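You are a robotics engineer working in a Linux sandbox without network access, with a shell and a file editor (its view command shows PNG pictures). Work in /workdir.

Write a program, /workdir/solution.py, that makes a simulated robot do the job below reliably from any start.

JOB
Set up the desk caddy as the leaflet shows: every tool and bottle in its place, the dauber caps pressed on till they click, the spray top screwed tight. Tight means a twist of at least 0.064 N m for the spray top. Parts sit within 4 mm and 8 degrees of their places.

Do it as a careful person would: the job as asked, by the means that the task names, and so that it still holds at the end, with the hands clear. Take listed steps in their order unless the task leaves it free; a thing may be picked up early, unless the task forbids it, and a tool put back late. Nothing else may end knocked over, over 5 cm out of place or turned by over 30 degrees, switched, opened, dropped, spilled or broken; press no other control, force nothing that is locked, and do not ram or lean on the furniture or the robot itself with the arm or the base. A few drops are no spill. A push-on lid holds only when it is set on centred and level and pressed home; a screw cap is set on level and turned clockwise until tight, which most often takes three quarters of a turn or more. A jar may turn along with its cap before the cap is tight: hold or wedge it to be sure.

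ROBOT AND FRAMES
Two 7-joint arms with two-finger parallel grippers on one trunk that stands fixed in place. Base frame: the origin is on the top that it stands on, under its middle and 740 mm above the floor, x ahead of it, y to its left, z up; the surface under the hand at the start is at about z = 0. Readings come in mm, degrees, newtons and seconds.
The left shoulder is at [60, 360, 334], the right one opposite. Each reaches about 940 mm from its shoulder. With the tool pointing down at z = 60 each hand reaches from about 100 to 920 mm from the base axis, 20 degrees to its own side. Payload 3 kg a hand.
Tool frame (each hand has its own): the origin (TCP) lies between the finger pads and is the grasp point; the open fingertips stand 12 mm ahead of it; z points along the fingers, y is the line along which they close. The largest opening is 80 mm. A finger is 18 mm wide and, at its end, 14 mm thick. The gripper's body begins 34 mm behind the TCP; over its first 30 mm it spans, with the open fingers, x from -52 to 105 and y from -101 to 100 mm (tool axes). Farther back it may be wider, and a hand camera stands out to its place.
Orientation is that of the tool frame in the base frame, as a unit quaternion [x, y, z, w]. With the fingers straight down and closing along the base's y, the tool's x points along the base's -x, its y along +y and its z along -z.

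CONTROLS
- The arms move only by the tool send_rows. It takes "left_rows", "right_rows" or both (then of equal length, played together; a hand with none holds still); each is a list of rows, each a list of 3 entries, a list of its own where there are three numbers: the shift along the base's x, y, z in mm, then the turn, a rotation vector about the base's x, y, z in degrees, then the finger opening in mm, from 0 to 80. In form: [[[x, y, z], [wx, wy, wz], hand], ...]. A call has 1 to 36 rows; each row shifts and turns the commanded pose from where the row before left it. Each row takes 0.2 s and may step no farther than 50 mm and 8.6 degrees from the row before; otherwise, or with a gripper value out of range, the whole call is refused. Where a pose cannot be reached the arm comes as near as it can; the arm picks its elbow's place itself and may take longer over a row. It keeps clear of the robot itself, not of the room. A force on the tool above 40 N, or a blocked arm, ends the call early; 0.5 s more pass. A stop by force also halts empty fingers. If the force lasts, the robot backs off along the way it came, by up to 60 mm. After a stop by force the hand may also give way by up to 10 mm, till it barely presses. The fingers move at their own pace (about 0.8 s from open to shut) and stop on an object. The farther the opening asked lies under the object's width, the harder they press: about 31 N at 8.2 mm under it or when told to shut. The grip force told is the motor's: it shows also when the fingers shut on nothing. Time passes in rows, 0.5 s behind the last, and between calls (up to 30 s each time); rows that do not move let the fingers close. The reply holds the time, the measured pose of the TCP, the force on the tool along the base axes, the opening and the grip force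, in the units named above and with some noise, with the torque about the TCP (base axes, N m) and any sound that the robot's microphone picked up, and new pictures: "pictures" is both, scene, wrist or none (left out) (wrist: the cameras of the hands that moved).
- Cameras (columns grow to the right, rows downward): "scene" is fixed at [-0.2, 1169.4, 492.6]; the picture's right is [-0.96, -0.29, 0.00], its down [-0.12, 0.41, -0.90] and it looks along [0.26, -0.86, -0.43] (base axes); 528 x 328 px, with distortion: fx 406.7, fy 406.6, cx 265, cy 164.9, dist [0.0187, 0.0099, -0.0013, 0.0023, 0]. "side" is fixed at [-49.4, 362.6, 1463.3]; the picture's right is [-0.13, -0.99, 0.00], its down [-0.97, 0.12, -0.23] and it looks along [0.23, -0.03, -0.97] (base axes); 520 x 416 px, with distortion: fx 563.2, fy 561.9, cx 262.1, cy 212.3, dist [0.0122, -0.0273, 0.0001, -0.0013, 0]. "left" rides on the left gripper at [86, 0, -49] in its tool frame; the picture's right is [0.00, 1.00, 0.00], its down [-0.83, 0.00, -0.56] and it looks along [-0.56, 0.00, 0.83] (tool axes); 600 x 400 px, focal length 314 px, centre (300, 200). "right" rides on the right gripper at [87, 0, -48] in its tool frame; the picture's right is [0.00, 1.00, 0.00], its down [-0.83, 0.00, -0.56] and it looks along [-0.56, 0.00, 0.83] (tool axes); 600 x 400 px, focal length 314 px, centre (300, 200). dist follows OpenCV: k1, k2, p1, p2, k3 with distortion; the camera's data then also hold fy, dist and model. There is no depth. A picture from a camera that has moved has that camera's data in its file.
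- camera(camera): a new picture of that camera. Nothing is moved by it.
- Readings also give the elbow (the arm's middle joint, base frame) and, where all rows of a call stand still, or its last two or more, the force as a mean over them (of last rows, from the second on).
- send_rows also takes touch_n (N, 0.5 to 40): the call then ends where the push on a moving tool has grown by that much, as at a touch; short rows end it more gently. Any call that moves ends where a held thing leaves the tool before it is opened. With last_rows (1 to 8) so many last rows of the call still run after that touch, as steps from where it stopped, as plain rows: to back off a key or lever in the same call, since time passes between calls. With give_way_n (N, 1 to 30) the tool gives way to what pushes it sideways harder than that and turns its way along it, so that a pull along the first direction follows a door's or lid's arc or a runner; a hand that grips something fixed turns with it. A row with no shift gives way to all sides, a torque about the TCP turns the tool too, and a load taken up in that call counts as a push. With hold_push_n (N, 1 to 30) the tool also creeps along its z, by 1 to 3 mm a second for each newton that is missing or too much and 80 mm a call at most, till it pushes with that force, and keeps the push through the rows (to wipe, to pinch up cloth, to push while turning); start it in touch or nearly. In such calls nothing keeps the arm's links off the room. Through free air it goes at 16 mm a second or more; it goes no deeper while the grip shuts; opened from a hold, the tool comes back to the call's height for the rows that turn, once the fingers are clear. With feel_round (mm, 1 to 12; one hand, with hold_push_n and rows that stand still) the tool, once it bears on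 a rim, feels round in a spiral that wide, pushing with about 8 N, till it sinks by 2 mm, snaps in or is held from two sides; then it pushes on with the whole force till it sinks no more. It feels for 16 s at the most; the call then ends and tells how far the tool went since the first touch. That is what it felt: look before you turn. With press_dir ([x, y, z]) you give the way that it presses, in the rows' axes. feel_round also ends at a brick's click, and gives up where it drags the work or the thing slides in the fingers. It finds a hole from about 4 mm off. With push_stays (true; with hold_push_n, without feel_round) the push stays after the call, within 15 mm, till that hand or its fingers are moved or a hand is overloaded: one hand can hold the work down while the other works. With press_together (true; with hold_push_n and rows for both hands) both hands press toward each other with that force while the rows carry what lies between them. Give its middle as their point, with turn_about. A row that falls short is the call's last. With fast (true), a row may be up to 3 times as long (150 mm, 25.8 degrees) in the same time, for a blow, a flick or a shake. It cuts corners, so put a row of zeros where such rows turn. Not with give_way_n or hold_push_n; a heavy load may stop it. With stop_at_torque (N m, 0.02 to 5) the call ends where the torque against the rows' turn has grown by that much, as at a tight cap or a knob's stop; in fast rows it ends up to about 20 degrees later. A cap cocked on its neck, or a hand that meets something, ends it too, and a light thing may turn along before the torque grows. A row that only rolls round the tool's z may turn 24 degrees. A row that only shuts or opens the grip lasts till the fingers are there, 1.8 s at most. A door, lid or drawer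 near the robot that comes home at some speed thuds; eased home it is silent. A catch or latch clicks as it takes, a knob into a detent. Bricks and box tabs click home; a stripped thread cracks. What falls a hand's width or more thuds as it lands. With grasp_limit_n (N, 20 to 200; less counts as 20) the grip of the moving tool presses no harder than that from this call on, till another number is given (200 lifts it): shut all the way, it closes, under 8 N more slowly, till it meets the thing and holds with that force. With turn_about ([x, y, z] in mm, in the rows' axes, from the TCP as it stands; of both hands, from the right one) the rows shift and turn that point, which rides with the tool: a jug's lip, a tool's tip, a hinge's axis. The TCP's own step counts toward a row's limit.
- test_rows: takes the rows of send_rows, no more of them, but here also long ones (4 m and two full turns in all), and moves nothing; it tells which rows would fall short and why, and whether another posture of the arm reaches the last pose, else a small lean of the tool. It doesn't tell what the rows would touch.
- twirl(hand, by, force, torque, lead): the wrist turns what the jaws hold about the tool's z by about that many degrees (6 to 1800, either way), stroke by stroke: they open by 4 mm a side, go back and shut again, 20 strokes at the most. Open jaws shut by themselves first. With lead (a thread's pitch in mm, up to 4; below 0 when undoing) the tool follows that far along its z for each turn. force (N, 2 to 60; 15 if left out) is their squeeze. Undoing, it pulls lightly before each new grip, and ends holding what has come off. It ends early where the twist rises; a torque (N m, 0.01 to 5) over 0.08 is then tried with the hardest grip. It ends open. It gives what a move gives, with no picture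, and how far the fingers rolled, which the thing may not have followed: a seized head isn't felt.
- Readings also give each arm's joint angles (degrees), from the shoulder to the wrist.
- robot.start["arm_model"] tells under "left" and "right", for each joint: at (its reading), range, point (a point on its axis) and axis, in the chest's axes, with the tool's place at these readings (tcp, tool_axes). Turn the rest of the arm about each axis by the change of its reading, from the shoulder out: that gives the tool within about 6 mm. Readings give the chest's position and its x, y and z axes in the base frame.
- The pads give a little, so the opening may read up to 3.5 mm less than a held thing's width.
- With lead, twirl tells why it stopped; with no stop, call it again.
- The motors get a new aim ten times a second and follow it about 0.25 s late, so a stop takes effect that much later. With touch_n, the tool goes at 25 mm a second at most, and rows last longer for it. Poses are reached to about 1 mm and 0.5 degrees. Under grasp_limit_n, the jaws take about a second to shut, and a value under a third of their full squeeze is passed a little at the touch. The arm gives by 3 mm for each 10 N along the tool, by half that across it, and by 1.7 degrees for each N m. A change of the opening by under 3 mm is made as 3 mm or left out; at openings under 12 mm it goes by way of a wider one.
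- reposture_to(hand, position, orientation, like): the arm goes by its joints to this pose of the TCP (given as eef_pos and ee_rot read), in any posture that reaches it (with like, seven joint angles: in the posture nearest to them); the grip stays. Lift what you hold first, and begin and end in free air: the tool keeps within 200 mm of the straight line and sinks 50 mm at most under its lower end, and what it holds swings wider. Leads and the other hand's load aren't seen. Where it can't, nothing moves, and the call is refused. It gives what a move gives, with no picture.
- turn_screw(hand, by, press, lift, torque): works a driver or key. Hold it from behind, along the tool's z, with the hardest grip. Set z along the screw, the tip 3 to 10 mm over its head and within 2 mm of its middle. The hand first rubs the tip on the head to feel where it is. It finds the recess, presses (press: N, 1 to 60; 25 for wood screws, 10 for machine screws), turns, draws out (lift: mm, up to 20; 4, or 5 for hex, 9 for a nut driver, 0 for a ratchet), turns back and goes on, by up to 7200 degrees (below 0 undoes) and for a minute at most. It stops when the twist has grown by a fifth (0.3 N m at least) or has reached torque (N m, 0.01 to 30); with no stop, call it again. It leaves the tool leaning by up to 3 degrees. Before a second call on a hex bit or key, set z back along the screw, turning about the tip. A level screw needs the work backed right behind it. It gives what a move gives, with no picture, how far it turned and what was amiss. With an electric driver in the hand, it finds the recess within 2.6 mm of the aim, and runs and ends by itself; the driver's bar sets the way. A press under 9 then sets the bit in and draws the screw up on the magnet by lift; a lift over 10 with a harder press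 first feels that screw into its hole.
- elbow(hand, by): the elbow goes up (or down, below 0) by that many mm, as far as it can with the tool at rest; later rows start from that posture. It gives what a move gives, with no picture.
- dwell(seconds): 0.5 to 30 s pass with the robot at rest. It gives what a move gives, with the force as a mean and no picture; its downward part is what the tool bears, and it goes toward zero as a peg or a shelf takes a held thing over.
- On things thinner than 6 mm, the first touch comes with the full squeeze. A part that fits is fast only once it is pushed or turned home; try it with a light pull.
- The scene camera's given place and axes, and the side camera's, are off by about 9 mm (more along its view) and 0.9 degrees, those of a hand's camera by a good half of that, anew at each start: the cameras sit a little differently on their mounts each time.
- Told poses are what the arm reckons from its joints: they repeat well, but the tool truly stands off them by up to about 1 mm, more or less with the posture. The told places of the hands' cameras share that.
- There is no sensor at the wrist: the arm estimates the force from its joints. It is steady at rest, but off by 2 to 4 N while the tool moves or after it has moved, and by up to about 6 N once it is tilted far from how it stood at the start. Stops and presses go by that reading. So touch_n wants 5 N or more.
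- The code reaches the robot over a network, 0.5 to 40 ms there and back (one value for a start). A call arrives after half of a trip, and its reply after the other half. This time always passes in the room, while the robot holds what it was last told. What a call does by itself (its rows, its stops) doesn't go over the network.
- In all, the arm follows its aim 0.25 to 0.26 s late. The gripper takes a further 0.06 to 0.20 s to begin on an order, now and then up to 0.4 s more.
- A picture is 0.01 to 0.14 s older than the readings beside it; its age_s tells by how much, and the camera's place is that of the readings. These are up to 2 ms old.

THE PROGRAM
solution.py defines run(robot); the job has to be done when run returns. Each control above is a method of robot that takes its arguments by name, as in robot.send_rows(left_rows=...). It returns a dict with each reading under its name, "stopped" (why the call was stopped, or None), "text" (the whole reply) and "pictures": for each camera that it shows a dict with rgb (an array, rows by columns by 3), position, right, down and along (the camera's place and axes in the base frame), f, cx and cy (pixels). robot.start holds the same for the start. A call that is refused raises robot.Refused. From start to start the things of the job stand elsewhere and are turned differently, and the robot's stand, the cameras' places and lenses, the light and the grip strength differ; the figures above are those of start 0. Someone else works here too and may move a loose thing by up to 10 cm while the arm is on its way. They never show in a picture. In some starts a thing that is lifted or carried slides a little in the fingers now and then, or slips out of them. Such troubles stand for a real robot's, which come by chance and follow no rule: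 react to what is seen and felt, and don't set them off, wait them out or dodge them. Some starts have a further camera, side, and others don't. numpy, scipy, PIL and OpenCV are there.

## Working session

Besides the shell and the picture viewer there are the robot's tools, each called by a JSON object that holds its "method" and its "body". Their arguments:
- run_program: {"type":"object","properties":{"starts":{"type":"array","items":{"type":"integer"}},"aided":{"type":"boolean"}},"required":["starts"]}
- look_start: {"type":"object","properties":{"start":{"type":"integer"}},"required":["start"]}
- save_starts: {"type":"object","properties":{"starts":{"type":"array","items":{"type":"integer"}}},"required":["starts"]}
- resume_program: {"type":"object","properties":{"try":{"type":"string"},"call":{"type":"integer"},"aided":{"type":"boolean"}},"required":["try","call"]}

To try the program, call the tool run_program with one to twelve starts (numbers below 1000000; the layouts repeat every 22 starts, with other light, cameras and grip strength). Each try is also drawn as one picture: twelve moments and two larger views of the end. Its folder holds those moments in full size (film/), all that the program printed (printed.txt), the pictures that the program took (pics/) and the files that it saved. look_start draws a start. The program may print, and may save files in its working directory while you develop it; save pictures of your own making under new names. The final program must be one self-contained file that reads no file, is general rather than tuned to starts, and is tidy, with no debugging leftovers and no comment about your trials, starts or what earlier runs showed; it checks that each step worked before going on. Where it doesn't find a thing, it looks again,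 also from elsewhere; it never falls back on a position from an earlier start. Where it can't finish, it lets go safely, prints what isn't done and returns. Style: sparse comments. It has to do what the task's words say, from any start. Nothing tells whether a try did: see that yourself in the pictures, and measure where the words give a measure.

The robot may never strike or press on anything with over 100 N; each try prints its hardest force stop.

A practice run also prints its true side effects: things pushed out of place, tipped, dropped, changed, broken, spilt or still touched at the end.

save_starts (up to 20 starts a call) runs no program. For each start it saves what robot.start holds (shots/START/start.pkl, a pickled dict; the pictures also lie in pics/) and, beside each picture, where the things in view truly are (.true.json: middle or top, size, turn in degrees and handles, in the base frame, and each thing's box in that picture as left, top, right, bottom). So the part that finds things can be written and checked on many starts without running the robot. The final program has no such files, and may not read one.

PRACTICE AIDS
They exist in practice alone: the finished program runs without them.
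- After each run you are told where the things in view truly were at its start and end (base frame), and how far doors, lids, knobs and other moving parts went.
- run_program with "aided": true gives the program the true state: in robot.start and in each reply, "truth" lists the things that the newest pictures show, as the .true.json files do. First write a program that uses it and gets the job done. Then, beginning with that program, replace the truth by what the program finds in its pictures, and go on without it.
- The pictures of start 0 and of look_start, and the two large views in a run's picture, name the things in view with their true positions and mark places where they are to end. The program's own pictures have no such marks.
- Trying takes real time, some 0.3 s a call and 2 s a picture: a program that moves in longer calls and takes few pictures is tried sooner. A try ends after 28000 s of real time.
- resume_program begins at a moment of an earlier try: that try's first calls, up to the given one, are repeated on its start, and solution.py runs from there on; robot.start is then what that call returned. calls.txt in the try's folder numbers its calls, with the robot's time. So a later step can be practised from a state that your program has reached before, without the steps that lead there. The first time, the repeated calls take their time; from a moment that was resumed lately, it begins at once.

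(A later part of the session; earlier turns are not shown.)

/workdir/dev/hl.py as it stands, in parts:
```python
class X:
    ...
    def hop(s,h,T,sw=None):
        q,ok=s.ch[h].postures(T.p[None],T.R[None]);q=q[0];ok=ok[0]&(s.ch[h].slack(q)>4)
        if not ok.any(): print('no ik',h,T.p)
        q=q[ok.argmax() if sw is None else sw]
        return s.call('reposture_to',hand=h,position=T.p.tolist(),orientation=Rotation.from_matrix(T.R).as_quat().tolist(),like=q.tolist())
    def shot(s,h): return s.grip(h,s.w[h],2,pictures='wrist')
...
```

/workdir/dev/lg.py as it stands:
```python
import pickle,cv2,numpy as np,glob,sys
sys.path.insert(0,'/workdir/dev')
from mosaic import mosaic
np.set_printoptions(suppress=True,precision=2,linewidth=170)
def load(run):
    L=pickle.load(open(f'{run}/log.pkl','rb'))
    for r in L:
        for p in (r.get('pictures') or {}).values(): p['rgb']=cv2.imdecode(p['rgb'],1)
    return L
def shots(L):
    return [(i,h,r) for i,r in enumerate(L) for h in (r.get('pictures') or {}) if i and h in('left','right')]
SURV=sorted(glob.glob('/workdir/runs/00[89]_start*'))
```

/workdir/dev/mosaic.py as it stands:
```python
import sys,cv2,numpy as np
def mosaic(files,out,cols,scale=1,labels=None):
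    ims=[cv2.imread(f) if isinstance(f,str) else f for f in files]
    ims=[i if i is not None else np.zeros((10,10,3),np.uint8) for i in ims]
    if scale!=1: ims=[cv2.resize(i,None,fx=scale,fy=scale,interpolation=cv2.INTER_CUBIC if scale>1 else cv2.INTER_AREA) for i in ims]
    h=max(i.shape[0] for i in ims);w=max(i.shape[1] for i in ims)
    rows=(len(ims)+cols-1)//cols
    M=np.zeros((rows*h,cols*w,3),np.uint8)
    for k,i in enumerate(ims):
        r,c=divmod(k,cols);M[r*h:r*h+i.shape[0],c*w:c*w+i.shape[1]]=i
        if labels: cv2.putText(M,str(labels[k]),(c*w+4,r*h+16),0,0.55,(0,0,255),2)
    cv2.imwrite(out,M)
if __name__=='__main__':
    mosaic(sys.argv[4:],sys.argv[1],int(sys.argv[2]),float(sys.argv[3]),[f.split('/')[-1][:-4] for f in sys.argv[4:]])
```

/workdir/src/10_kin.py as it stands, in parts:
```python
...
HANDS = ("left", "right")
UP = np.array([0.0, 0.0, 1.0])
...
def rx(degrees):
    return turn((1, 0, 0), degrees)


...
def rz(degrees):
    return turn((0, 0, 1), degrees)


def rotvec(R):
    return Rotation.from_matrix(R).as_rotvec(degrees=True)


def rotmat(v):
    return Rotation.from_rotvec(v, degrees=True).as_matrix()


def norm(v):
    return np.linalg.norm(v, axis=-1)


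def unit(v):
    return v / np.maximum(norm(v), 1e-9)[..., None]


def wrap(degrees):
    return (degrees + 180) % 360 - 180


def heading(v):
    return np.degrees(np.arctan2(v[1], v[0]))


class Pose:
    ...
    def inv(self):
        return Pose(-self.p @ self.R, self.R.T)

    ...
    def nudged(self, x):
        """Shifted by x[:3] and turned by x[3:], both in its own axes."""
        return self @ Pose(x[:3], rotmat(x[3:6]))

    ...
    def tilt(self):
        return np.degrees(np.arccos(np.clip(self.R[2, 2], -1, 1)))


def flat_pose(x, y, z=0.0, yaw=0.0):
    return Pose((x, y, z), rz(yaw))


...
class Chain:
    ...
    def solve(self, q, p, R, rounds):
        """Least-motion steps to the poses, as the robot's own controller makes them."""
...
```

View /workdir/view/a.png

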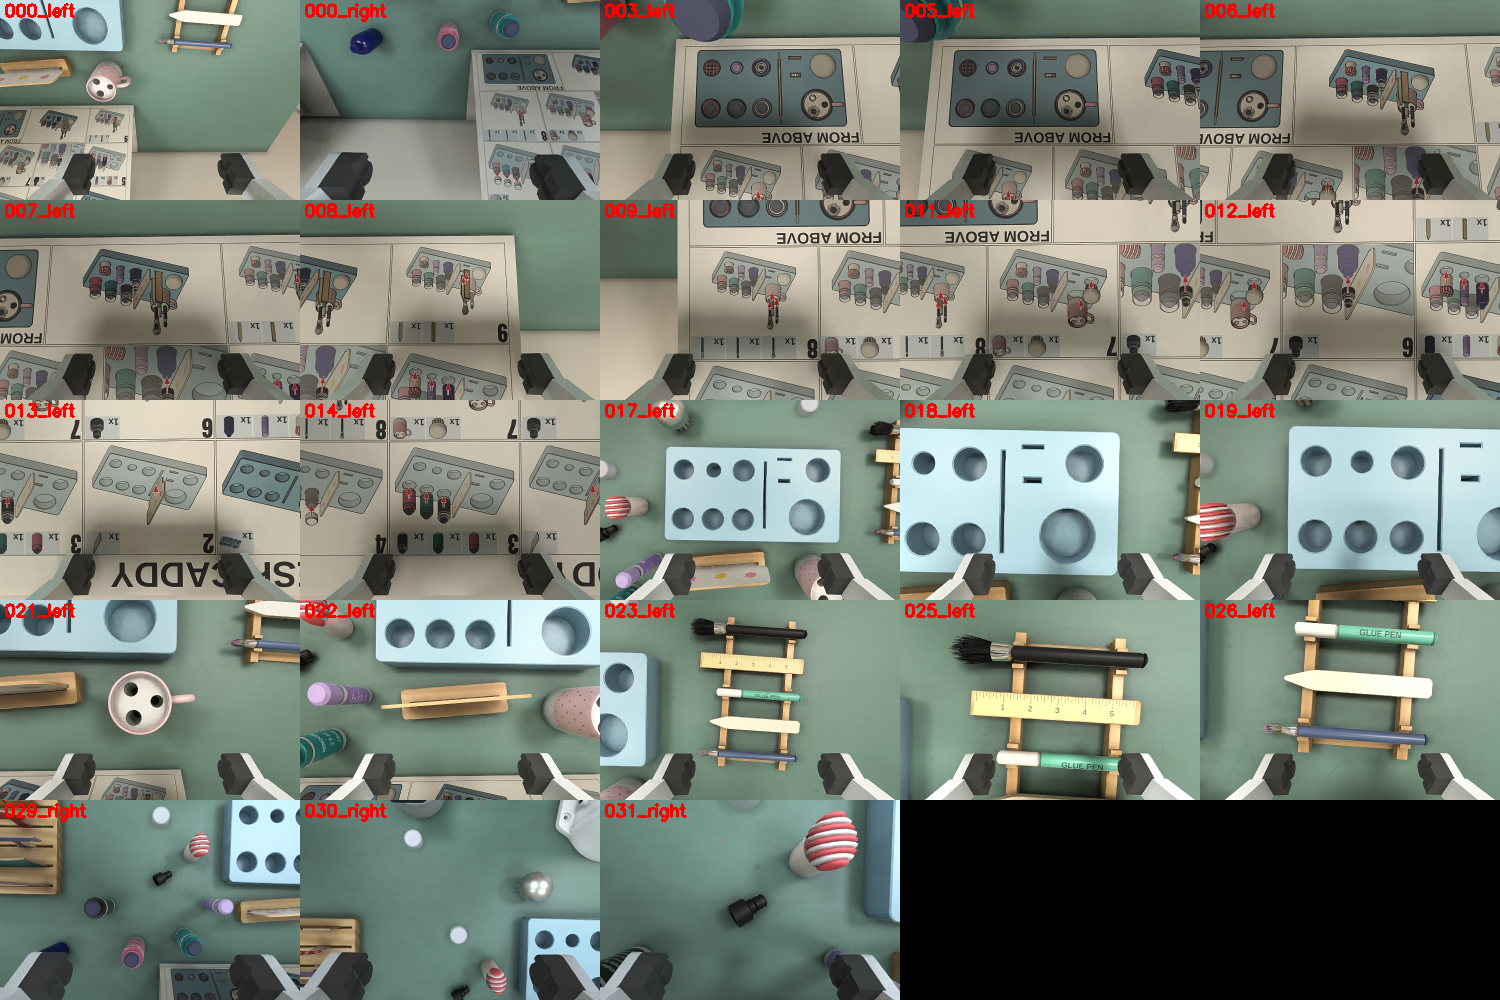

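```bash
cd /workdir; cat > src/20_shapes.py <<'E'
# ---------------------------------------------------------------- shapes

# mean, then the lower triangle of the spread, of (log red/green, log blue/green, log brightness) over the table's
COLOURS = {
    "table": (0, 0, 0, .03, 0, .03, 0, 0, .3),
    "blue": (0.02, .25, .5, .05, 0, .04, 0, 0, .25),
    "shade": (-.05, .25, -.3, .06, 0, .05, 0, 0, .4),
    "wood": (.4, -.2, .2, .08, 0, .08, 0, 0, .3),
    "white": (.2, .12, .5, .05, 0, .05, 0, 0, .25),
    "black": (.15, .1, -1.2, .1, 0, .1, 0, 0, .4),
    "teal": (-.6, .1, -.4, .2, 0, .05, 0, 0, .3),
    "pink": (.7, .35, 0, .15, 0, .08, 0, 0, .3),
    "navy": (.2, .8, -1, .1, 0, .2, 0, 0, .3),
    "lilac": (.35, .45, .1, .08, 0, .08, 0, 0, .3),
    "slate": (.2, .35, -.3, .06, 0, .08, 0, 0, .3),
    "red": (.6, .15, .1, .3, 0, .06, 0, 0, .3),
    "pale": (.25, .12, 0, .06, 0, .05, 0, 0, .3),
    "rose": (.38, .14, .1, .08, 0, .05, 0, 0, .3),
    "steel": (.17, .03, .1, .08, 0, .06, 0, 0, .4),
    "cream": (.28, -.15, .5, .06, 0, .08, 0, 0, .2),
    "mint": (-.25, -.05, .3, .1, 0, .05, 0, 0, .25),
    "denim": (.05, .4, -.1, .07, 0, .08, 0, 0, .3),
    "card": (.22, .06, .1, .06, 0, .06, 0, 0, .3),
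    "frost": (.15, .12, .3, .07, 0, .05, 0, 0, .3),
    "paper": (.22, .03, .3, .06, 0, .06, 0, 0, .3),
}
COLOUR = {name: k for k, name in enumerate(COLOURS)}


def spread_along(counts):
    """Owner of each of sum(counts) samples, and its share of the way along that owner."""
    owner = np.repeat(np.arange(len(counts)), counts)
    return owner, (np.arange(len(owner)) - np.repeat(np.cumsum(counts) - counts, counts) + 0.5) / counts[owner]


class Part:
    """A solid swept along its z from rows of (half width, height, colour from there on); round if it has no depth."""

    def __init__(self, rows, depth=None, corner=0.3, at=Pose(), hollow=False):
        self.half, self.z = np.array([row[:2] for row in rows], float).T
        self.depth, self.at, self.hollow = depth, at, hollow
        if not hollow:
            rows = [(0, rows[0][1], rows[0][2]), *rows, (0, rows[-1][1], rows[-1][2])]
        else:
            rows = [(0, rows[0][1], rows[0][2]), *rows, (rows[-1][0] + 0.2, *rows[-1][1:])]
        half, z = np.array([row[:2] for row in rows], float).T[..., None]
        if depth is None:
            a = np.radians(np.arange(0, 360, 9))
            x, y, facing = half * np.cos(a), half * np.sin(a), a + np.radians(4.5)
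        else:
            arc = np.linspace(0, 90, 6) if corner > 1 else np.array([45.0])
            a = np.radians(np.concatenate([arc + quarter for quarter in (0, 90, 180, 270)]))
            side = np.repeat([(1, 1), (-1, 1), (-1, -1), (1, -1)], len(arc), 0).T
            r = np.minimum(half, corner if corner > 1 else 0)
            x, y = side[0] * (half - r) + r * np.cos(a), side[1] * (depth - r) + r * np.sin(a)
            facing = a + (np.roll(a, -1) - a) % (2 * np.pi) / 2
        corners = np.dstack([x, y, z + 0 * x])
        out = np.c_[np.cos(facing), np.sin(facing), 0 * facing]
        rise, flare = np.diff(z, axis=0), (np.diff(corners, axis=0) * out).sum(2)
        flare = np.where(rise == 0, np.diff(half, axis=0), flare)
        normals = unit(out * rise[..., None] - UP * flare[..., None]) * (-1 if hollow else 1)
        self.corners, self.normals = at(corners), normals @ at.R.T
        self.colours = np.array([COLOUR[row[2]] for row in rows[:-1]])[:, None] + np.zeros(len(facing), int)

    def holds(self, points, margin=0.0):
        x, y, z = np.moveaxis(self.at.inv()(points), -1, 0)
        half = np.interp(z, self.z, self.half) + margin
        across = np.hypot(x, y) < half if self.depth is None else (abs(x) < half) & (abs(y) < self.depth + margin)
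        return across & (z > self.z[0] - margin) & (z < self.z[-1] + margin + self.hollow)

    def faces(self, step):
        """Points over the surface, with normals, colours and the area that each stands for."""
        after = np.roll(self.corners, -1, 1)
        a, b, c, d = (v.reshape(-1, 3) for v in (self.corners[:-1], after[:-1], self.corners[1:], after[1:]))
        wide = np.maximum(1, np.ceil(np.maximum(norm(b - a), norm(d - c)) / step)).astype(int)
        tall = np.maximum(1, np.ceil(np.maximum(norm(c - a), norm(d - b)) / step)).astype(int)
        quad, u = spread_along(wide)
        low, high = (a[quad] + u[:, None] * (b - a)[quad]), (c[quad] + u[:, None] * (d - c)[quad])
        strip, v = spread_along(tall[quad])
        quad = quad[strip]
        area = norm(np.cross(d - a, c - b)) / (2 * wide * tall)
        return (low[strip] + v[:, None] * (high - low)[strip], self.normals.reshape(-1, 3)[quad],
                self.colours.ravel()[quad], area[quad])

    def edges(self, step, rng):
        """Points along the mesh's edges, with their direction and the normals and colours on both sides."""
        V, N, C = self.corners, self.normals, self.colours
        middle = (V[:-1] + V[1:] + np.roll(V[:-1] + V[1:], -1, 1)) / 4
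        rings = V[1:-1], np.roll(V, -1, 1)[1:-1], N[:-1], N[1:], middle[1:] - middle[:-1]
        seams = V[:-1], V[1:], np.roll(N, 1, 1), N, middle - np.roll(middle, 1, 1)
        a, b, n1, n2, across = (np.vstack([p.reshape(-1, 3), q.reshape(-1, 3)]) for p, q in zip(rings, seams))
        c1, c2 = np.r_[C[:-1].ravel(), C.ravel()], np.r_[C[1:].ravel(), C.ravel()]
        bulging = ((n2 - n1) * across).sum(1) > 1e-6
        k, share = spread_along((norm(b - a) / step + rng.random(len(a))).astype(int) * (bulging | (c1 != c2)))
        return a[k] + share[:, None] * (b - a)[k], unit(b - a)[k], n1[k], n2[k], c1[k], c2[k], bulging[k]


def hole(x, y, rows, **shape):
    return Part(rows, at=Pose((x, y, 0)), hollow=True, **shape)


def block(half_x, half_y, low, high, colour, x=0.0, y=0.0, **shape):
    return Part([(half_x, low, colour), (half_x, high, colour)], half_y, at=Pose((x, y, 0)), **shape)


class Shape:
    """A thing's form and colours. rests: the tilts about its x at which it can stand or lie."""

    def __init__(self, *parts, rests=(0,), order=0):
        rng = np.random.default_rng(0)
        self.parts, self.rests, self.order = parts, rests, order
        self.corners = np.vstack([part.corners.reshape(-1, 3) for part in parts])
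        self.size = np.ptp(self.corners, axis=0)
        self.height = self.corners[:, 2].max()
        self.centre = UP * self.height / 2
        self.reach = norm(self.corners - self.centre).max()
        P, N, C, area = (np.concatenate(v) for v in zip(*(part.faces(1.6) for part in parts)))
        bare = ~self.holds(P + 0.3 * N) & self.holds(P - 0.3 * N, 0.2)
        self.points = P[bare]
        k = rng.choice(len(P), 400, p=area * bare / (area * bare).sum())
        self.skin = P[k], N[k], C[k]
        step = np.clip(self.reach / 40, 1.5, 5)
        edges = [np.concatenate(v) for v in zip(*(part.edges(step, rng) for part in parts))]
        P, _, n1, n2, c1, _, bulging = edges
        out = unit(n1 + n2)
        bare = ~self.holds(P + 0.6 * out) & self.holds(P - 0.6 * out, 0.3)
        self.edges = [v[bare] for v in edges]
        halo = P + out * np.clip(self.reach / 15, 3, 8)
        share = bare * bulging * ~self.holds(halo, 2) * (0.3 + norm(n1 - n2))
        k = rng.choice(len(P), 400, p=share / share.sum())
        self.halo = halo[k], n1[k], n2[k], c1[k]

    def holds(self, points, margin=0.0):
        solid = np.any([part.holds(points, margin) for part in self.parts if not part.hollow], 0)
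        return solid & ~np.any([part.holds(points, -margin) for part in self.parts if part.hollow], 0)

    def resting(self, tilt, floor=0.0):
        """Its pose at that tilt on a level floor, with its centre over the origin."""
        R = rx(tilt)
        return Pose((*-(R @ self.centre)[:2], floor - (self.corners @ R[2]).min()), R)


def dauber_shape(body):
    return Shape(Part([(17, 0, "white"), (17, 7.5, body), (17, 56, "white"), (17, 59, body), (17, 63, body),
                       (13.2, 65, body), (13.2, 72, body), (12, 72, "slate"), (7.5, 78, "slate")]), rests=(0, 90))


def well(x, y, radius):
    return hole(x, y, [(radius, 6, "shade"), (radius, 29.4, "blue")])


def slot(x, y, half_x, half_y):
    return hole(x, y, [(half_x, 6, "shade"), (half_x, 29.4, "blue")], depth=half_y)


WELLS = {"cup": (-90.8, 35.7, 30.0), "dome brush": (-108.3, -43.3, 20.7), "black dauber": (16, 41.8, 18),
         "teal dauber": (66, 41.8, 18), "pink dauber": (116, 41.8, 18), "spritz bottle": (16, -40, 18),
         "mister": (66, -40, 12), "scrubber": (116, -40, 16.6)}
SLOTS = {"creaser": (-52.5, -24.3, 10, 2.9), "ruler": (-52, -60.6, 11.7, 2.5), "divider": (-20, -0.7, 2, 56)}
CUP_HOLES = {"detail brush": (-14.7, 0, 5.7), "mop brush": (7.35, 12.73, 7.3), "glue pen": (7.35, -12.73, 6.6)}

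SHAPES = {
    "caddy": Shape(block(146, 78, 0, 29.4, "blue", corner=8),
                   *(well(*w) for w in WELLS.values()), *(slot(*s) for s in SLOTS.values()), order=1),
    "leaflet": Shape(Part([(210, 0, "paper"), (210, 300, "paper")], 1), rests=(-30,), order=1),
    "holder": Shape(block(60, 18, 0, 22, "wood"), order=2),
    "rack": Shape(*(block(108, 5, 0, 14, "wood", y=y) for y in (-45, 45)),
                  *(block(5, 45, 0, 8, "wood", x=x) for x in (-100, 100)), order=2),
    "divider": Shape(Part([(54, 0, "card"), (54, 24, "card"), (72, 24, "card"), (72, 80, "card")], 1.5),
                     rests=(0, 90), order=2),
    "black dauber": dauber_shape("black"),
    "teal dauber": dauber_shape("teal"),
    "pink dauber": dauber_shape("pink"),
    "cap": Shape(Part([(16, 0, "frost"), (16, 19, "white")]), rests=(0, 90)),
    "spritz bottle": Shape(Part([(17, 0, "navy"), (17, 57, "navy"), (8, 66, "navy"), (7.8, 79, "navy")]),
                           rests=(0, 90)),
    "mister": Shape(Part([(11, 0, "white"), (11, 7.5, "lilac"), (11, 56, "white"), (11, 61, "lilac"),
                          (11, 82, "lilac")]), rests=(0, 90)),
    "scrubber": Shape(Part([(15.6, 0, "pale"), (15.6, 44, "red"), (16, 50, "red"), (13, 57, "red"),
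                            (6, 62, "red")]), rests=(0, 90)),
    "spray top": Shape(Part([(11.1, 0, "black"), (11.1, 16, "black"), (7.5, 16, "black"), (7.5, 24, "black"),
                             (7, 24, "black"), (7, 36, "black")]), rests=(102, 0)),
    "dome brush": Shape(Part([(19.5, 0, "steel"), (19.5, 26, "steel"), (24, 30, "steel"), (26, 38, "steel"),
                              (23, 47, "steel"), (14, 54, "steel"), (5, 57, "steel")]), rests=(0, 72)),
    "cup": Shape(Part([(27.7, 0, "rose"), (27.7, 3, "white"), (27.7, 25, "rose"), (27.7, 78, "rose")]),
                 hole(0, 0, [(25, 74, "white"), (25, 78, "rose")]),
                 *(hole(x, y, [(r, 12, "black"), (r, 74, "white")]) for x, y, r in CUP_HOLES.values()),
                 block(14, 4, 66, 74, "rose", x=-40), block(14, 4, 29, 37, "rose", x=-40),
                 block(4, 4, 37, 66, "rose", x=-50), rests=(0, 90, -90), order=1),
    "glue pen": Shape(Part([(5.5, 0, "mint"), (5.5, 92, "white"), (5.5, 122, "white")]), rests=(90,)),
    "detail brush": Shape(Part([(4.8, 0, "denim"), (4.8, 110, "steel"), (4, 130, "steel"), (1, 145, "steel")]),
                          rests=(90,)),
    "mop brush": Shape(Part([(6, 0, "black"), (6, 112, "steel"), (7, 130, "black"), (11.5, 150, "black"),
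                             (8, 164, "black")]), rests=(90,)),
    "ruler": Shape(block(11, 1.5, 0, 150, "cream"), rests=(90,), order=2),
    "creaser": Shape(Part([(9, 0, "white"), (9, 100, "white"), (1, 130, "white")], 2.5), rests=(90,), order=2),
}
E
cat > src/30_vision.py <<'E'
# ---------------------------------------------------------------- vision

TABLE_RGB = np.array([111.0, 136.0, 120.0])
LEVELS = 40
BLIND = LEVELS ** 3
DICE = np.random.default_rng(1)


def tints(rgb):
    level = np.log((rgb + 8) / (TABLE_RGB + 8))
    return np.stack([level[..., 0] - level[..., 1], level[..., 2] - level[..., 1], level.mean(-1)], -1)


def colour_table():
    """For each quantised colour, how much more it looks like each of COLOURS than like the table or anything."""
    steps = 400 * ((np.arange(LEVELS) + 0.5) / LEVELS) ** 2
    seen = tints(np.stack(np.meshgrid(steps, steps, steps, indexing="ij"), -1).reshape(-1, 3))
    like = []
    for model in COLOURS.values():
        spread = np.zeros((3, 3))
        spread[np.tril_indices(3)] = model[3:]
        off = np.linalg.solve(spread, (seen - model[:3]).T)
        like.append((1 + (off ** 2).sum(0) / 8) ** -5.5 / np.linalg.det(spread))
    like = np.array(like).T
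    odds = like / (like + like[:, :1] * (np.arange(len(COLOURS)) > 0) + 12)
    odds[:, 0] = like[:, 0] / (like.sum(1) + 12)
    return np.vstack([odds, 0 * odds[:1]]).astype(np.float32)


LIKENESS = colour_table()


class Camera:
    def __init__(self):
        self.error, self.table = Pose(), TABLE_RGB

    def balance(self, rgb):
        pixels = cv2.resize(rgb, None, fx=0.2, fy=0.2, interpolation=cv2.INTER_AREA).reshape(-1, 3).astype(float)
        tint, table = tints(pixels), self.table
        for within in (0.14, 0.07, 0.05):
            green = (norm(tint[:, :2] - tints(table)[:2]) < within) & (abs(tint[:, 2]) < 0.9)
            if green.mean() < 0.04:
                break
            table = np.percentile(pixels[green], 60, axis=0)
        else:
            self.table = table
        return rgb * (TABLE_RGB / self.table).astype(np.float32)


class View:
    def __init__(self, picture, camera, screens=()):
        rgb, self.camera = np.ascontiguousarray(picture["rgb"]), camera
        self.f, self.middle = picture["f"], np.array([picture["cx"], picture["cy"]]) - 0.5
        if "dist" in picture:
            K = np.array([[self.f, 0, self.middle[0]], [0, picture["fy"], self.middle[1]], [0, 0, 1]])
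            rgb = cv2.undistort(rgb, K, np.asarray(picture["dist"], float))
        axes = np.array([picture["right"], picture["down"], picture["along"]], float).T
        self.told = Pose(picture["position"], Rotation.from_matrix(axes).as_matrix())
        self.rgb = rgb
        level = np.sqrt(cv2.GaussianBlur(camera.balance(rgb), (0, 0), 0.7) / 400)
        self.code = (np.minimum(level * LEVELS, LEVELS - 1).astype(int) @ [LEVELS ** 2, LEVELS, 1]).astype(np.uint16)
        self.code[[0, -1]] = self.code[:, [0, -1]] = BLIND
        for points in screens:
            uv, depth = self.project(points)
            outline = cv2.convexHull(uv[depth > 5].astype(np.int32))
            cv2.fillConvexPoly(self.code, outline, BLIND)
            cv2.polylines(self.code, [outline], True, BLIND, 9)

    @property
    def pose(self):
        return self.told @ self.camera.error

    def flatten(self, local):
        depth = local[..., 2]
        return local[..., :2] * (self.f / np.maximum(depth, 1e-3))[..., None] + self.middle, depth

    def project(self, points):
        return self.flatten(self.pose.inv()(points))

    def codes(self, uv):
        rows, columns = self.code.shape
        return self.code[np.clip(uv[..., 1] + 0.5, 0, rows - 1).astype(int),
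                         np.clip(uv[..., 0] + 0.5, 0, columns - 1).astype(int)]


def match(shape, p, R, views, count=160):
    """How well poses fit the pictures: the right colours within the outline, and not around it."""
    P, N, C = (v[:count] for v in shape.skin)
    H, n1, n2, tint = (v[:count] for v in shape.halo)
    total, weight = np.zeros(len(p)), np.zeros(len(p))
    for view in views:
        camera = view.pose
        uv, depth = view.project(p + R @ shape.centre)
        slack = shape.reach * view.f / np.maximum(depth, 1)
        k = np.flatnonzero((depth > 10) & (abs(uv - view.middle) < view.middle + slack[:, None]).all(1))
        axes = (R[k].transpose(0, 2, 1) @ camera.R).astype(np.float32)
        origin = ((p[k] - camera.p) @ camera.R).astype(np.float32)[:, None]
        eye = np.einsum("nji,nj->ni", R[k], camera.p - p[k])
        far = norm(eye - shape.centre)[:, None]

        def share(points, colours, heed):
            code = view.codes(view.flatten(points.astype(np.float32) @ axes + origin)[0])
            shown = heed * (code != BLIND)
            return (LIKENESS[code, colours] * shown).sum(1) / (shown.sum(1) + 1e-6), shown.sum(1) / (heed.sum(1) + 1e-6)

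        inside, shown = share(P, C, np.maximum(eye @ N.T - (N * P).sum(1), 0) / far)
        around, _ = share(H, tint, (eye @ n1.T - (n1 * H).sum(1) + 3) * (eye @ n2.T - (n2 * H).sum(1) + 3) < 0.06 * far ** 2)
        heed = shown ** 2 * (300 / np.maximum(far[:, 0], 150))
        total[k] += heed * (inside - 0.6 * around)
        weight[k] += heed
    return total / (weight + 0.1)


def shake(pose, frame, x):
    """Copies of a pose, each shifted and turned by a row of x in the axes of frame."""
    turns = frame.R @ rotmat(x[:, 3:]) @ frame.R.T
    return frame.p + x[:, :3] @ frame.R.T + turns @ (pose.p - frame.p), turns @ pose.R


def polish(shape, pose, views, sigma, frame=None, rounds=5, count=120):
    frame = frame or Pose(pose(shape.centre))
    best, sigma = np.zeros(6), np.asarray(sigma, float)
    for level in 0.62 ** np.arange(rounds):
        x = best + level * sigma * DICE.normal(size=(count, 6)) * (np.arange(count) > 0)[:, None]
        score = match(shape, *shake(pose, frame, x), views)
        score -= 0.004 * ((x / np.maximum(sigma, 1e-6)) ** 2).sum(1)
        best = x[np.argsort(-score)[:3 if level > 0.3 else 8]].mean(0)
    p, R = shake(pose, frame, best[None])
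    return Pose(p[0], R[0]), match(shape, p, R, views, 400)[0]


def search(shape, views, low, high, rests, keep=3):
    """The best places for a shape within a rectangle, as (score, pose); rests are poses over the origin."""
    step = float(np.clip(np.sort(shape.size)[1] / 5, 3, 14))
    grid = np.mgrid[low[0]:high[0]:step, low[1]:high[1]:step, 0:1].reshape(3, -1).T
    P, _, C = shape.skin
    found = []
    for rest in rests:
        anchor = P[norm(P - shape.centre).argmin()] if not shape.holds(shape.centre) else shape.centre
        alike = LIKENESS[:, np.flatnonzero(np.bincount(C) > 20)].max(1)
        codes = np.array([view.codes(view.project(grid + rest(anchor) * UP)[0]) for view in views])
        evidence = alike[codes].sum(0) / ((codes != BLIND).sum(0) + 0.3)
        cells = np.argsort(-evidence)[:1500]
        cells = grid[cells[evidence[cells] > 0.3]]
        span = norm((rest(shape.corners) - rest(anchor))[:, :2]).max()
        turning = shape.order > 0 or 1 < rest.tilt() < 179
        yaws = np.arange(0, 360, np.clip(np.degrees(2 * step / span), 5, 30)) if turning else np.zeros(1)
        R = np.tile(rz(yaws), (len(cells), 1, 1))
        p = np.repeat(cells, len(yaws), 0) + R @ (rest.p - rest(anchor) * (1, 1, 0))
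        R = R @ rest.R
        for count, left in ((14, 1500), (50, 300), (160, 300)):
            if len(p) > left or count == 160:
                score = np.concatenate([match(shape, p[i:i + 8000], R[i:i + 8000], views, count)
                                        for i in range(0, max(len(p), 1), 8000)])
                k = np.argsort(-score)[:left]
                p, R = p[k], R[k]
        sigma = (step, step, 0, 0, 0, np.degrees(1.5 * step / span) * turning)
        for _ in range(keep):
            if len(p):
                pose, score = polish(shape, Pose(p[0], R[0]), views, sigma, rounds=4, count=60)
                found.append((score, pose))
                other = norm(p + R @ shape.centre - pose(shape.centre)) > 0.6 * np.sort(shape.size)[1] + 5
                other |= turning & ((R * pose.R).sum((1, 2)) < 1.5)
                other[0] = False
                p, R = p[other], R[other]
    return sorted(found, key=lambda f: -f[0])


def outline(shape, pose, view, hidden=None):
    """The edges of a shape that a view shows: points, their outward image normals, and the colours on both sides."""
    P, T, n1, n2, c1, c2, bulging = shape.edges
    ray = unit(pose.inv()(view.pose.p) - P)
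    f1, f2 = (n1 * ray).sum(1), (n2 * ray).sum(1)
    limb = bulging & (f1 * f2 < 0)
    crease = (np.minimum(f1, f2) > 0.15) & ((c1 != c2) | ((n1 * n2).sum(1) < 0.6))
    k = np.flatnonzero((limb | crease) & (abs((T * ray).sum(1)) < 0.97))
    path = P[k, None] + ray[k, None] * np.geomspace(1.5, 2 * shape.reach, 14)[:, None]
    k = k[~shape.holds(path, -0.25).any(1)]
    if hidden:
        k = k[~hidden(pose(P[k]), view.pose.p)]
    P, T, ray, n1, n2, limb = P[k], T[k], ray[k], n1[k], n2[k], limb[k]
    across = unit(np.cross(T, ray))
    away = np.where(limb[:, None], n1 + n2, (n2 - n1) * np.where(bulging[k], 1, -1)[:, None])
    flat = norm(away) < 1e-3
    away[flat] = UP
    across *= np.where((across * away).sum(1) < 0, -1, 1)[:, None]
    first = ~limb | (f1[k] > 0)
    inner = np.where(first, c1[k], c2[k])
    outer = np.where(limb, np.where(first, c2[k], c1[k]), c2[k])
    outer[limb & (outer != COLOUR["shade"])] = -1
    uv = view.project(pose(P))[0]
    along = unit(view.project(pose(P + 0.1 * T))[0] - uv)
    normal = along[:, ::-1] * (-1, 1)
    normal *= np.sign(((view.project(pose(P + 0.1 * across))[0] - uv) * normal).sum(1))[:, None]
    shown = (view.codes(uv + 4 * normal) != BLIND) & (view.codes(uv - 4 * normal) != BLIND)
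    return pose(P)[shown], normal[shown], inner[shown], outer[shown]


def find_edges(view, uv, normal, inner, outer, reach):
    """Offset along each normal to the likeliest edge within reach pixels, and its clarity."""
    s = np.arange(-np.ceil(reach) - 3, np.ceil(reach) + 3.1, 0.5)
    line = uv[:, None] + s[:, None] * normal[:, None]
    profile = 0
    for side in (-1.2, 0, 1.2):
        at = (line + side * normal[:, None, ::-1] * (-1, 1)).astype(np.float32)
        profile = profile + cv2.remap(view.rgb, at[..., 0], at[..., 1], cv2.INTER_LINEAR).astype(np.float32) / 3
    profile = ndimage.gaussian_filter1d(profile, 1.2, axis=1)
    slope = profile[:, 7:-5] - profile[:, 5:-7]
    slope = norm(slope - 0.6 * slope.mean(2, keepdims=True)) / np.sqrt(profile[:, 6:-6].mean(2) + 30)
    code = view.codes(line)
    own = LIKENESS[code, inner[:, None]]
    beyond = np.where((outer >= 0)[:, None], LIKENESS[code, outer[:, None]], 1 - own)
    clarity = slope / (slope + 0.6) * (0.3 + 0.7 * own[:, 1:-11]) * (0.3 + 0.7 * beyond[:, 11:-1])
    s = s[6:-6]
    peak = np.zeros_like(slope, bool)
    peak[:, 1:-1] = (slope[:, 1:-1] >= slope[:, :-2]) & (slope[:, 1:-1] > slope[:, 2:]) & (slope[:, 1:-1] > 0.2)
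    k = np.clip((peak * clarity * np.exp(-0.7 * (s / reach) ** 2)).argmax(1), 1, len(s) - 2)
    i = np.arange(len(k))
    before, top, after = slope[i, k - 1], slope[i, k], slope[i, k + 1]
    return s[k] + 0.25 * (before - after) / np.minimum(before - 2 * top + after, -1e-6), (peak * clarity)[i, k]


def fit(shape, pose, views, sigma, frame=None, hidden=None, slack=2.5, cameras=()):
    """Pose that lays the shape's edges on those in the pictures, and the share of them that it finds there.

    sigma: how far it may be off, along and about the axes of frame; slack: the first error allowed for, in mm.
    The mounting errors of the given cameras are fitted along with it."""
    frame = frame or Pose(pose(shape.centre))
    local = frame.inv() @ pose
    prior = 1 / np.maximum(np.r_[sigma, np.tile([4, 4, 4, 0.6, 0.6, 0.6], len(cameras))], 1e-4) ** 2
    x = np.concatenate([np.zeros(6), *([*c.error.p, *rotvec(c.error.R)] for c in cameras)])
    support = 0.0
    for level in np.geomspace(slack, 0.4, 3 + int(slack > 1.6) + int(slack > 5)):
        A, b, w, reaches = [], [], [], []
        for view in views:
            P, normal, inner, outer = outline(shape, pose, view, hidden)
            if len(P) < 6:
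                continue
            uv, depth = view.project(P)
            reach = max(2.0, level * view.f / np.median(depth) + 1)
            offset, clarity = find_edges(view, uv, normal, inner, outer, reach)
            g = np.c_[normal * view.f, -(normal * (uv - view.middle)).sum(1)] / depth[:, None]
            pull = g @ view.pose.R.T @ frame.R
            rows = [pull, np.radians(np.cross((P - frame.p) @ frame.R - x[:3], pull))]
            for camera in cameras:
                rows += [v * (camera is view.camera) for v in (-g, -np.radians(np.cross(view.pose.inv()(P), g)))]
            A.append(np.hstack(rows))
            b.append(offset)
            w.append(clarity)
            reaches.append(np.full(len(P), reach))
        if not A:
            break
        A, b, w, reaches = (np.concatenate(v) for v in (A, b, w, reaches))
        step = np.zeros(len(x))
        for share in (0.8, 0.5, 0.35, 0.3, 0.3):
            heed = 0.6 * w / (1 + ((b - A @ step) / (share * reaches)) ** 2) ** 2
            step = np.linalg.solve(A.T @ (heed[:, None] * A) + np.diag(prior), A.T @ (heed * b) - prior * x)
        x += step
        pose = frame.nudged(x) @ local
        for k, camera in enumerate(cameras):
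            camera.error = Pose().nudged(x[6 + 6 * k:])
        support = np.mean((abs(b - A @ step) < 1.2) & (w > 0.08))
    return pose, support
E
cat > dev/v.py <<'E'
import sys,glob,time; sys.path.insert(0,'/workdir/dev')
from lg import *
for _f in sorted(glob.glob('/workdir/src/[123]*.py')): exec(compile(open(_f).read(),_f,'exec'))
def tpose(r,h): return Pose(r[h+'_eef_pos'],Rotation.from_quat(r[h+'_ee_rot']).as_matrix())
def fing(r,h):
    T=tpose(r,h);w=r[h+'_width']/2
    return [T([(x*a,s*(w+y),z) for x in(-1,1) for a,y,z in((9,0,12),(9,14,12),(9,0,-6),(11,20,-6),(12,4,-30),(13,34,-34))]) for s in(-1,1)]
def views_of(L,cams=None):
    cams=cams or {h:Camera() for h in HANDS}
    V=[]
    for i,h,r in shots(L):
        v=View(r['pictures'][h],cams[h],fing(r,h) if h+'_width' in r else ());v.i,v.h,v.r=i,h,r;V.append(v)
    return V,cams
def draw(v,items,scale=2,box=None):
    im=cv2.resize(v.rgb[...,::-1],None,fx=scale,fy=scale,interpolation=cv2.INTER_CUBIC);U=[]
    for s,p in items:
        P,n,_,_=outline(s,p,v);uv=(v.project(P)[0]+.5)*scale;U.append(uv)
        for a in uv.astype(int): im[max(a[1],0):a[1]+1+(scale>3),max(a[0],0):a[0]+1+(scale>3)]=(0,255,255)
    if box:
        U=np.vstack(U)
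        if len(U)<3: return None
        c=(U.min(0)+U.max(0))/2;im=cv2.getRectSubPix(im,(box,box),(float(int(c[0]))+.5,float(int(c[1]))+.5))
    return im
E
python - <<'E'
import sys; sys.path.insert(0,'/workdir/dev')
t0=__import__('time').time()
from v import *
print(time.time()-t0)
for n,s in SHAPES.items(): print(n,len(s.points),len(s.edges[0]),s.size)
for run in SURV:
    L=load(run);t0=time.time();V,cams=views_of(L);t1=time.time()
    s=SHAPES['caddy'];F=search(s,V,(0,-700),(700,900),[s.resting(0)]);t2=time.time()
    p=F[0][1]
    p,sup=fit(s,p,V,(10,10,1,.1,.1,5),slack=8,cameras=list(cams.values()))
    p,sup=fit(s,p,V,(10,10,1,.1,.1,5),slack=1.5,cameras=list(cams.values()))
    t=L[0]['truth'][0]
    print(run[-7:],[round(f[0],2) for f in F],p.p-t['centre']+[0,0,15],round(wrap(heading(p.R[:,0])-t['yaw']),1),round(sup,2),[(c.error.p,rotvec(c.error.R)) for c in cams.values()],np.array([t1-t0,t2-t1,time.time()-t2]))
E
```

```text
1.1576836109161377
caddy 134296 867 [292.  156.   29.4]
leaflet 239560 579 [420.   2. 300.]
holder 17640 447 [120.  36.  22.]
rack 85100 888 [216. 100.  14.]
divider 23788 549 [144.   3.  80.]
black dauber 5480 2681 [34. 34. 78.]
teal dauber 5480 2681 [34. 34. 78.]
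pink dauber 5480 2681 [34. 34. 78.]
cap 2560 640 [32. 32. 19.]
spritz bottle 4960 2382 [34. 34. 79.]
mister 5440 2419 [22. 22. 82.]
scrubber 4400 2047 [32. 32. 62.]
spray top 2360 1113 [22.2 22.2 36. ]
dome brush 5920 2356 [52. 52. 57.]
cup 18187 2808 [81.7 55.4 78. ]
glue pen 3400 3262 [ 11.  11. 122.]
detail brush 3847 3248 [  9.6   9.6 145. ]
mop brush 5480 3332 [ 23.  23. 164.]
ruler 3456 369 [ 22.   3. 150.]
creaser 2860 364 [ 18.   5. 130.]
start46 [np.float64(0.59), np.float64(0.52), np.float64(0.43)] [-0.2  -0.67 -0.77] 0.0 0.91 [(array([ 3.35,  3.35, -3.44]), array([0.21, 0.53, 0.07])), (array([-1.02,  1.83, -7.14]), array([ 0.15,  0.22, -0.05]))] [0.28 0.98 1.03]
start44 [np.float64(0.37), np.float64(0.34), np.float64(0.26)] [-0.08  1.41 -0.29] -0.2 0.89 [(array([-1.46,  4.01, -3.63]), array([-0.38, -0.37,  0.48])), (array([-3.44, -0.8 , -0.85]), array([0.26, 0.08, 0.15]))] [0.21 0.77 0.87]
start45 [np.float64(0.51), np.float64(0.4), np.float64(0.34)] [-0.02  1.02 -0.17] -0.4 0.91 [(array([  0.03,   6.24, -10.95]), array([ 0.03, -0.45, -0.23])), (array([-1.86, -2.05,  2.84]), array([-0.14,  0.18,  0.09]))] [0.2  0.95 1.13]
start48 [np.float64(0.53), np.float64(0.43), np.float64(0.35)] [-0.49 -0.23 -0.29] -0.1 0.87 [(array([ -3.18,   1.15, -11.79]), array([-0.09, -0.73,  0.26])), (array([0.04, 1.73, 5.45]), array([-0.08,  0.35,  0.8 ]))] [0.26 1.17 1.01]
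start50 [np.float64(0.55), np.float64(0.49), np.float64(0.34)] [ 0.47 -0.17  0.14] 0.5 0.95 [(array([-5.1 ,  3.31,  5.91]), array([ 0.36, -0.09, -0.01])), (array([-3.17, -1.97, -0.18]), array([-0.27, -0.08, -0.34]))] [0.21 0.92 1.  ]
start52 [np.float64(0.54), np.float64(0.5), np.float64(0.36)] [ 0.35 -0.51  0.71] 0.0 0.9 [(array([  3.  ,   1.26, -18.92]), array([ 0.39,  0.61, -0.05])), (array([  1.6 ,   1.23, -10.4 ]), array([0.54, 0.5 , 0.62]))] [0.2  0.95 1.  ]
start54 [np.float64(0.53), np.float64(0.49), np.float64(0.3)] [-1.82 -1.2  -0.16] -0.5 0.96 [(array([-2.81,  7.11, -1.88]), array([-0.2 ,  0.13, -0.2 ])), (array([-1.74, -2.1 , -1.36]), array([0.11, 0.04, 0.07]))] [0.17 0.82 0.89]
start56 [np.float64(0.51), np.float64(0.5), np.float64(0.36)] [-0.21  0.81 -0.34] -0.4 0.95 [(array([3.08, 0.3 , 3.75]), array([-0.34, -0.13, -0.1 ])), (array([7.28, 1.32, 8.39]), array([-0.21, -0.52,  0.27]))] [0.21 0.94 0.98]
start57 [np.float64(0.46), np.float64(0.42), np.float64(0.37)] [0.8  0.78 0.15] 0.3 0.9 [(array([ 6.88, -0.38, -5.93]), array([-0.01, -0.04,  0.33])), (array([-1.59,  6.22, 21.07]), array([ 0.4 ,  0.25, -0.32]))] [0.2  1.   1.03]
start60 [np.float64(0.46), np.float64(0.41), np.float64(0.32)] [-0.05  0.41  0.2 ] 0.2 0.96 [(array([ 1.7 ,  0.87, 11.73]), array([-0.25,  0.48,  0.56])), (array([  2.86,   0.96, -12.81]), array([-0.47,  0.44,  0.27]))] [0.2  0.87 0.99]
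start63 [np.float64(0.44), np.float64(0.4), np.float64(0.24)] [ 0.22 -0.22 -0.15] -0.4 0.94 [(array([ 3.8 ,  2.04, -1.77]), array([0.5 , 0.02, 0.54])), (array([ 0.55, -8.61,  6.05]), array([0.44, 0.13, 0.04]))] [0.16 0.69 0.83]
start65 [np.float64(0.6), np.float64(0.54), np.float64(0.39)] [ 0.09 -0.66 -0.28] 0.2 0.94 [(array([-4.94, -2.78,  5.  ]), array([0.23, 0.49, 0.21])), (array([-2.56,  4.08, -3.  ]), array([-0.03,  0.11,  0.16]))] [0.25 0.88 0.9 ]
```

```bash
cd /workdir; sed -i 's/np.tile(\[4, 4, 4, 0.6, 0.6, 0.6\]/np.tile([4, 4, 10, 0.5, 0.5, 0.5]/' src/30_vision.py
cat >> dev/v.py <<'E'
import os
def calibrated(run,redo=False):
    L=load(run);V,cams=views_of(L);f=run+'/cal.pkl';s=SHAPES['caddy']
    if os.path.exists(f) and not redo:
        d=pickle.load(open(f,'rb'))
        for h in HANDS: cams[h].error=Pose(*d[h])
        p=Pose(*d['caddy'])
    else:
        t=L[0]['truth'][0];p=flat_pose(*t['centre'][:2],0,t['yaw'])
        for sl in(10,3,1.5): p,sup=fit(s,p,V,(10,10,.2,.05,.05,5),slack=sl,cameras=list(cams.values()))
        pickle.dump({'caddy':(p.p,p.R),**{h:(cams[h].error.p,cams[h].error.R) for h in HANDS}},open(f,'wb'))
    V,cams=views_of(L,cams)
    return L,V,cams,p
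NAMES={'desk caddy':'caddy','spotted cup':'cup','caddy divider':'divider','pocket ruler':'ruler','paper creaser':'creaser','mini mister':'mister','stamp scrubber':'scrubber','dauber cap':'cap'}
def truth_poses(r):
    out={}
    for t in r.get('truth') or []:
        n=NAMES.get(t['name'],t['name'])
        if n not in SHAPES: continue
        R=rz(t['yaw'])@rx(-t['tilt']);out[n]=Pose(np.array(t['centre'])-R@SHAPES[n].centre,R)
        if t['tilt']==0 and t['foot_top_z'][0]==0: out[n].p[2]=0
    return out
E
python - <<'E'
import sys; sys.path.insert(0,'/workdir/dev')
from v import *
ims=[];lab=[]
for run in SURV:
    L,V,cams,p=calibrated(run,True)
    print(run[-7:],[(c.error.p,rotvec(c.error.R)) for c in cams.values()],[L[0]['pictures'][h]['f'] for h in HANDS])
    for rr,h in(('57','right'),('52','left'),('60','left'),('56','right')):
        if run.endswith(rr):
            v=[v for v in V if v.h==h][-2];im=draw(v,[(SHAPES['caddy'],p)],1)
            for F in fing(v.r,h):
                for a in v.project(F)[0].astype(int): cv2.circle(im,tuple(a),2,(0,0,255),-1)
            ims.append(im);lab.append(rr+h)
mosaic(ims,'view/a.png',2,1.2,lab)
E
```

```text
start46 [(array([ 3.36,  3.42, -3.64]), array([0.22, 0.53, 0.07])), (array([-1.04,  1.88, -7.35]), array([ 0.15,  0.23, -0.05]))] [314.5, 314.5]
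start44 [(array([-1.46,  4.08, -3.81]), array([-0.37, -0.37,  0.48])), (array([-3.46, -0.69, -1.01]), array([0.27, 0.09, 0.15]))] [314.5, 314.5]
start45 [(array([  0.03,   6.26, -11.08]), array([ 0.03, -0.45, -0.23])), (array([-1.86, -2.06,  2.72]), array([-0.15,  0.18,  0.09]))] [314.5, 314.5]
start48 [(array([ -3.2 ,   1.19, -11.93]), array([-0.09, -0.73,  0.26])), (array([0.03, 1.76, 5.33]), array([-0.08,  0.35,  0.8 ]))] [314.5, 314.5]
start50 [(array([-5.11,  3.26,  5.98]), array([ 0.35, -0.09, -0.01])), (array([-3.16, -1.98, -0.11]), array([-0.27, -0.08, -0.34]))] [314.5, 314.5]
start52 [(array([  2.97,   1.19, -18.82]), array([ 0.38,  0.61, -0.05])), (array([  1.62,   1.16, -10.29]), array([0.54, 0.5 , 0.62]))] [314.5, 314.5]
start54 [(array([-2.81,  7.14, -2.04]), array([-0.2 ,  0.13, -0.2 ])), (array([-1.74, -2.17, -1.52]), array([0.1 , 0.04, 0.07]))] [314.5, 314.5]
start56 [(array([3.1 , 0.34, 3.68]), array([-0.34, -0.13, -0.09])), (array([7.25, 1.36, 8.33]), array([-0.21, -0.52,  0.26]))] [314.5, 314.5]
start57 [(array([ 6.88, -0.43, -5.87]), array([-0.01, -0.04,  0.33])), (array([-1.58,  6.19, 21.16]), array([ 0.39,  0.25, -0.32]))] [314.5, 314.5]
start60 [(array([ 1.72,  0.84, 11.82]), array([-0.25,  0.48,  0.55])), (array([  2.87,   0.94, -12.73]), array([-0.47,  0.44,  0.27]))] [314.5, 314.5]
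start63 [(array([ 3.79,  2.04, -1.82]), array([0.49, 0.02, 0.54])), (array([ 0.47, -8.7 ,  6.08]), array([0.43, 0.14, 0.05]))] [314.5, 314.5]
start65 [(array([-4.92, -2.77,  4.96]), array([0.23, 0.48, 0.21])), (array([-2.57,  4.09, -3.05]), array([-0.03,  0.11,  0.16]))] [314.5, 314.5]
```

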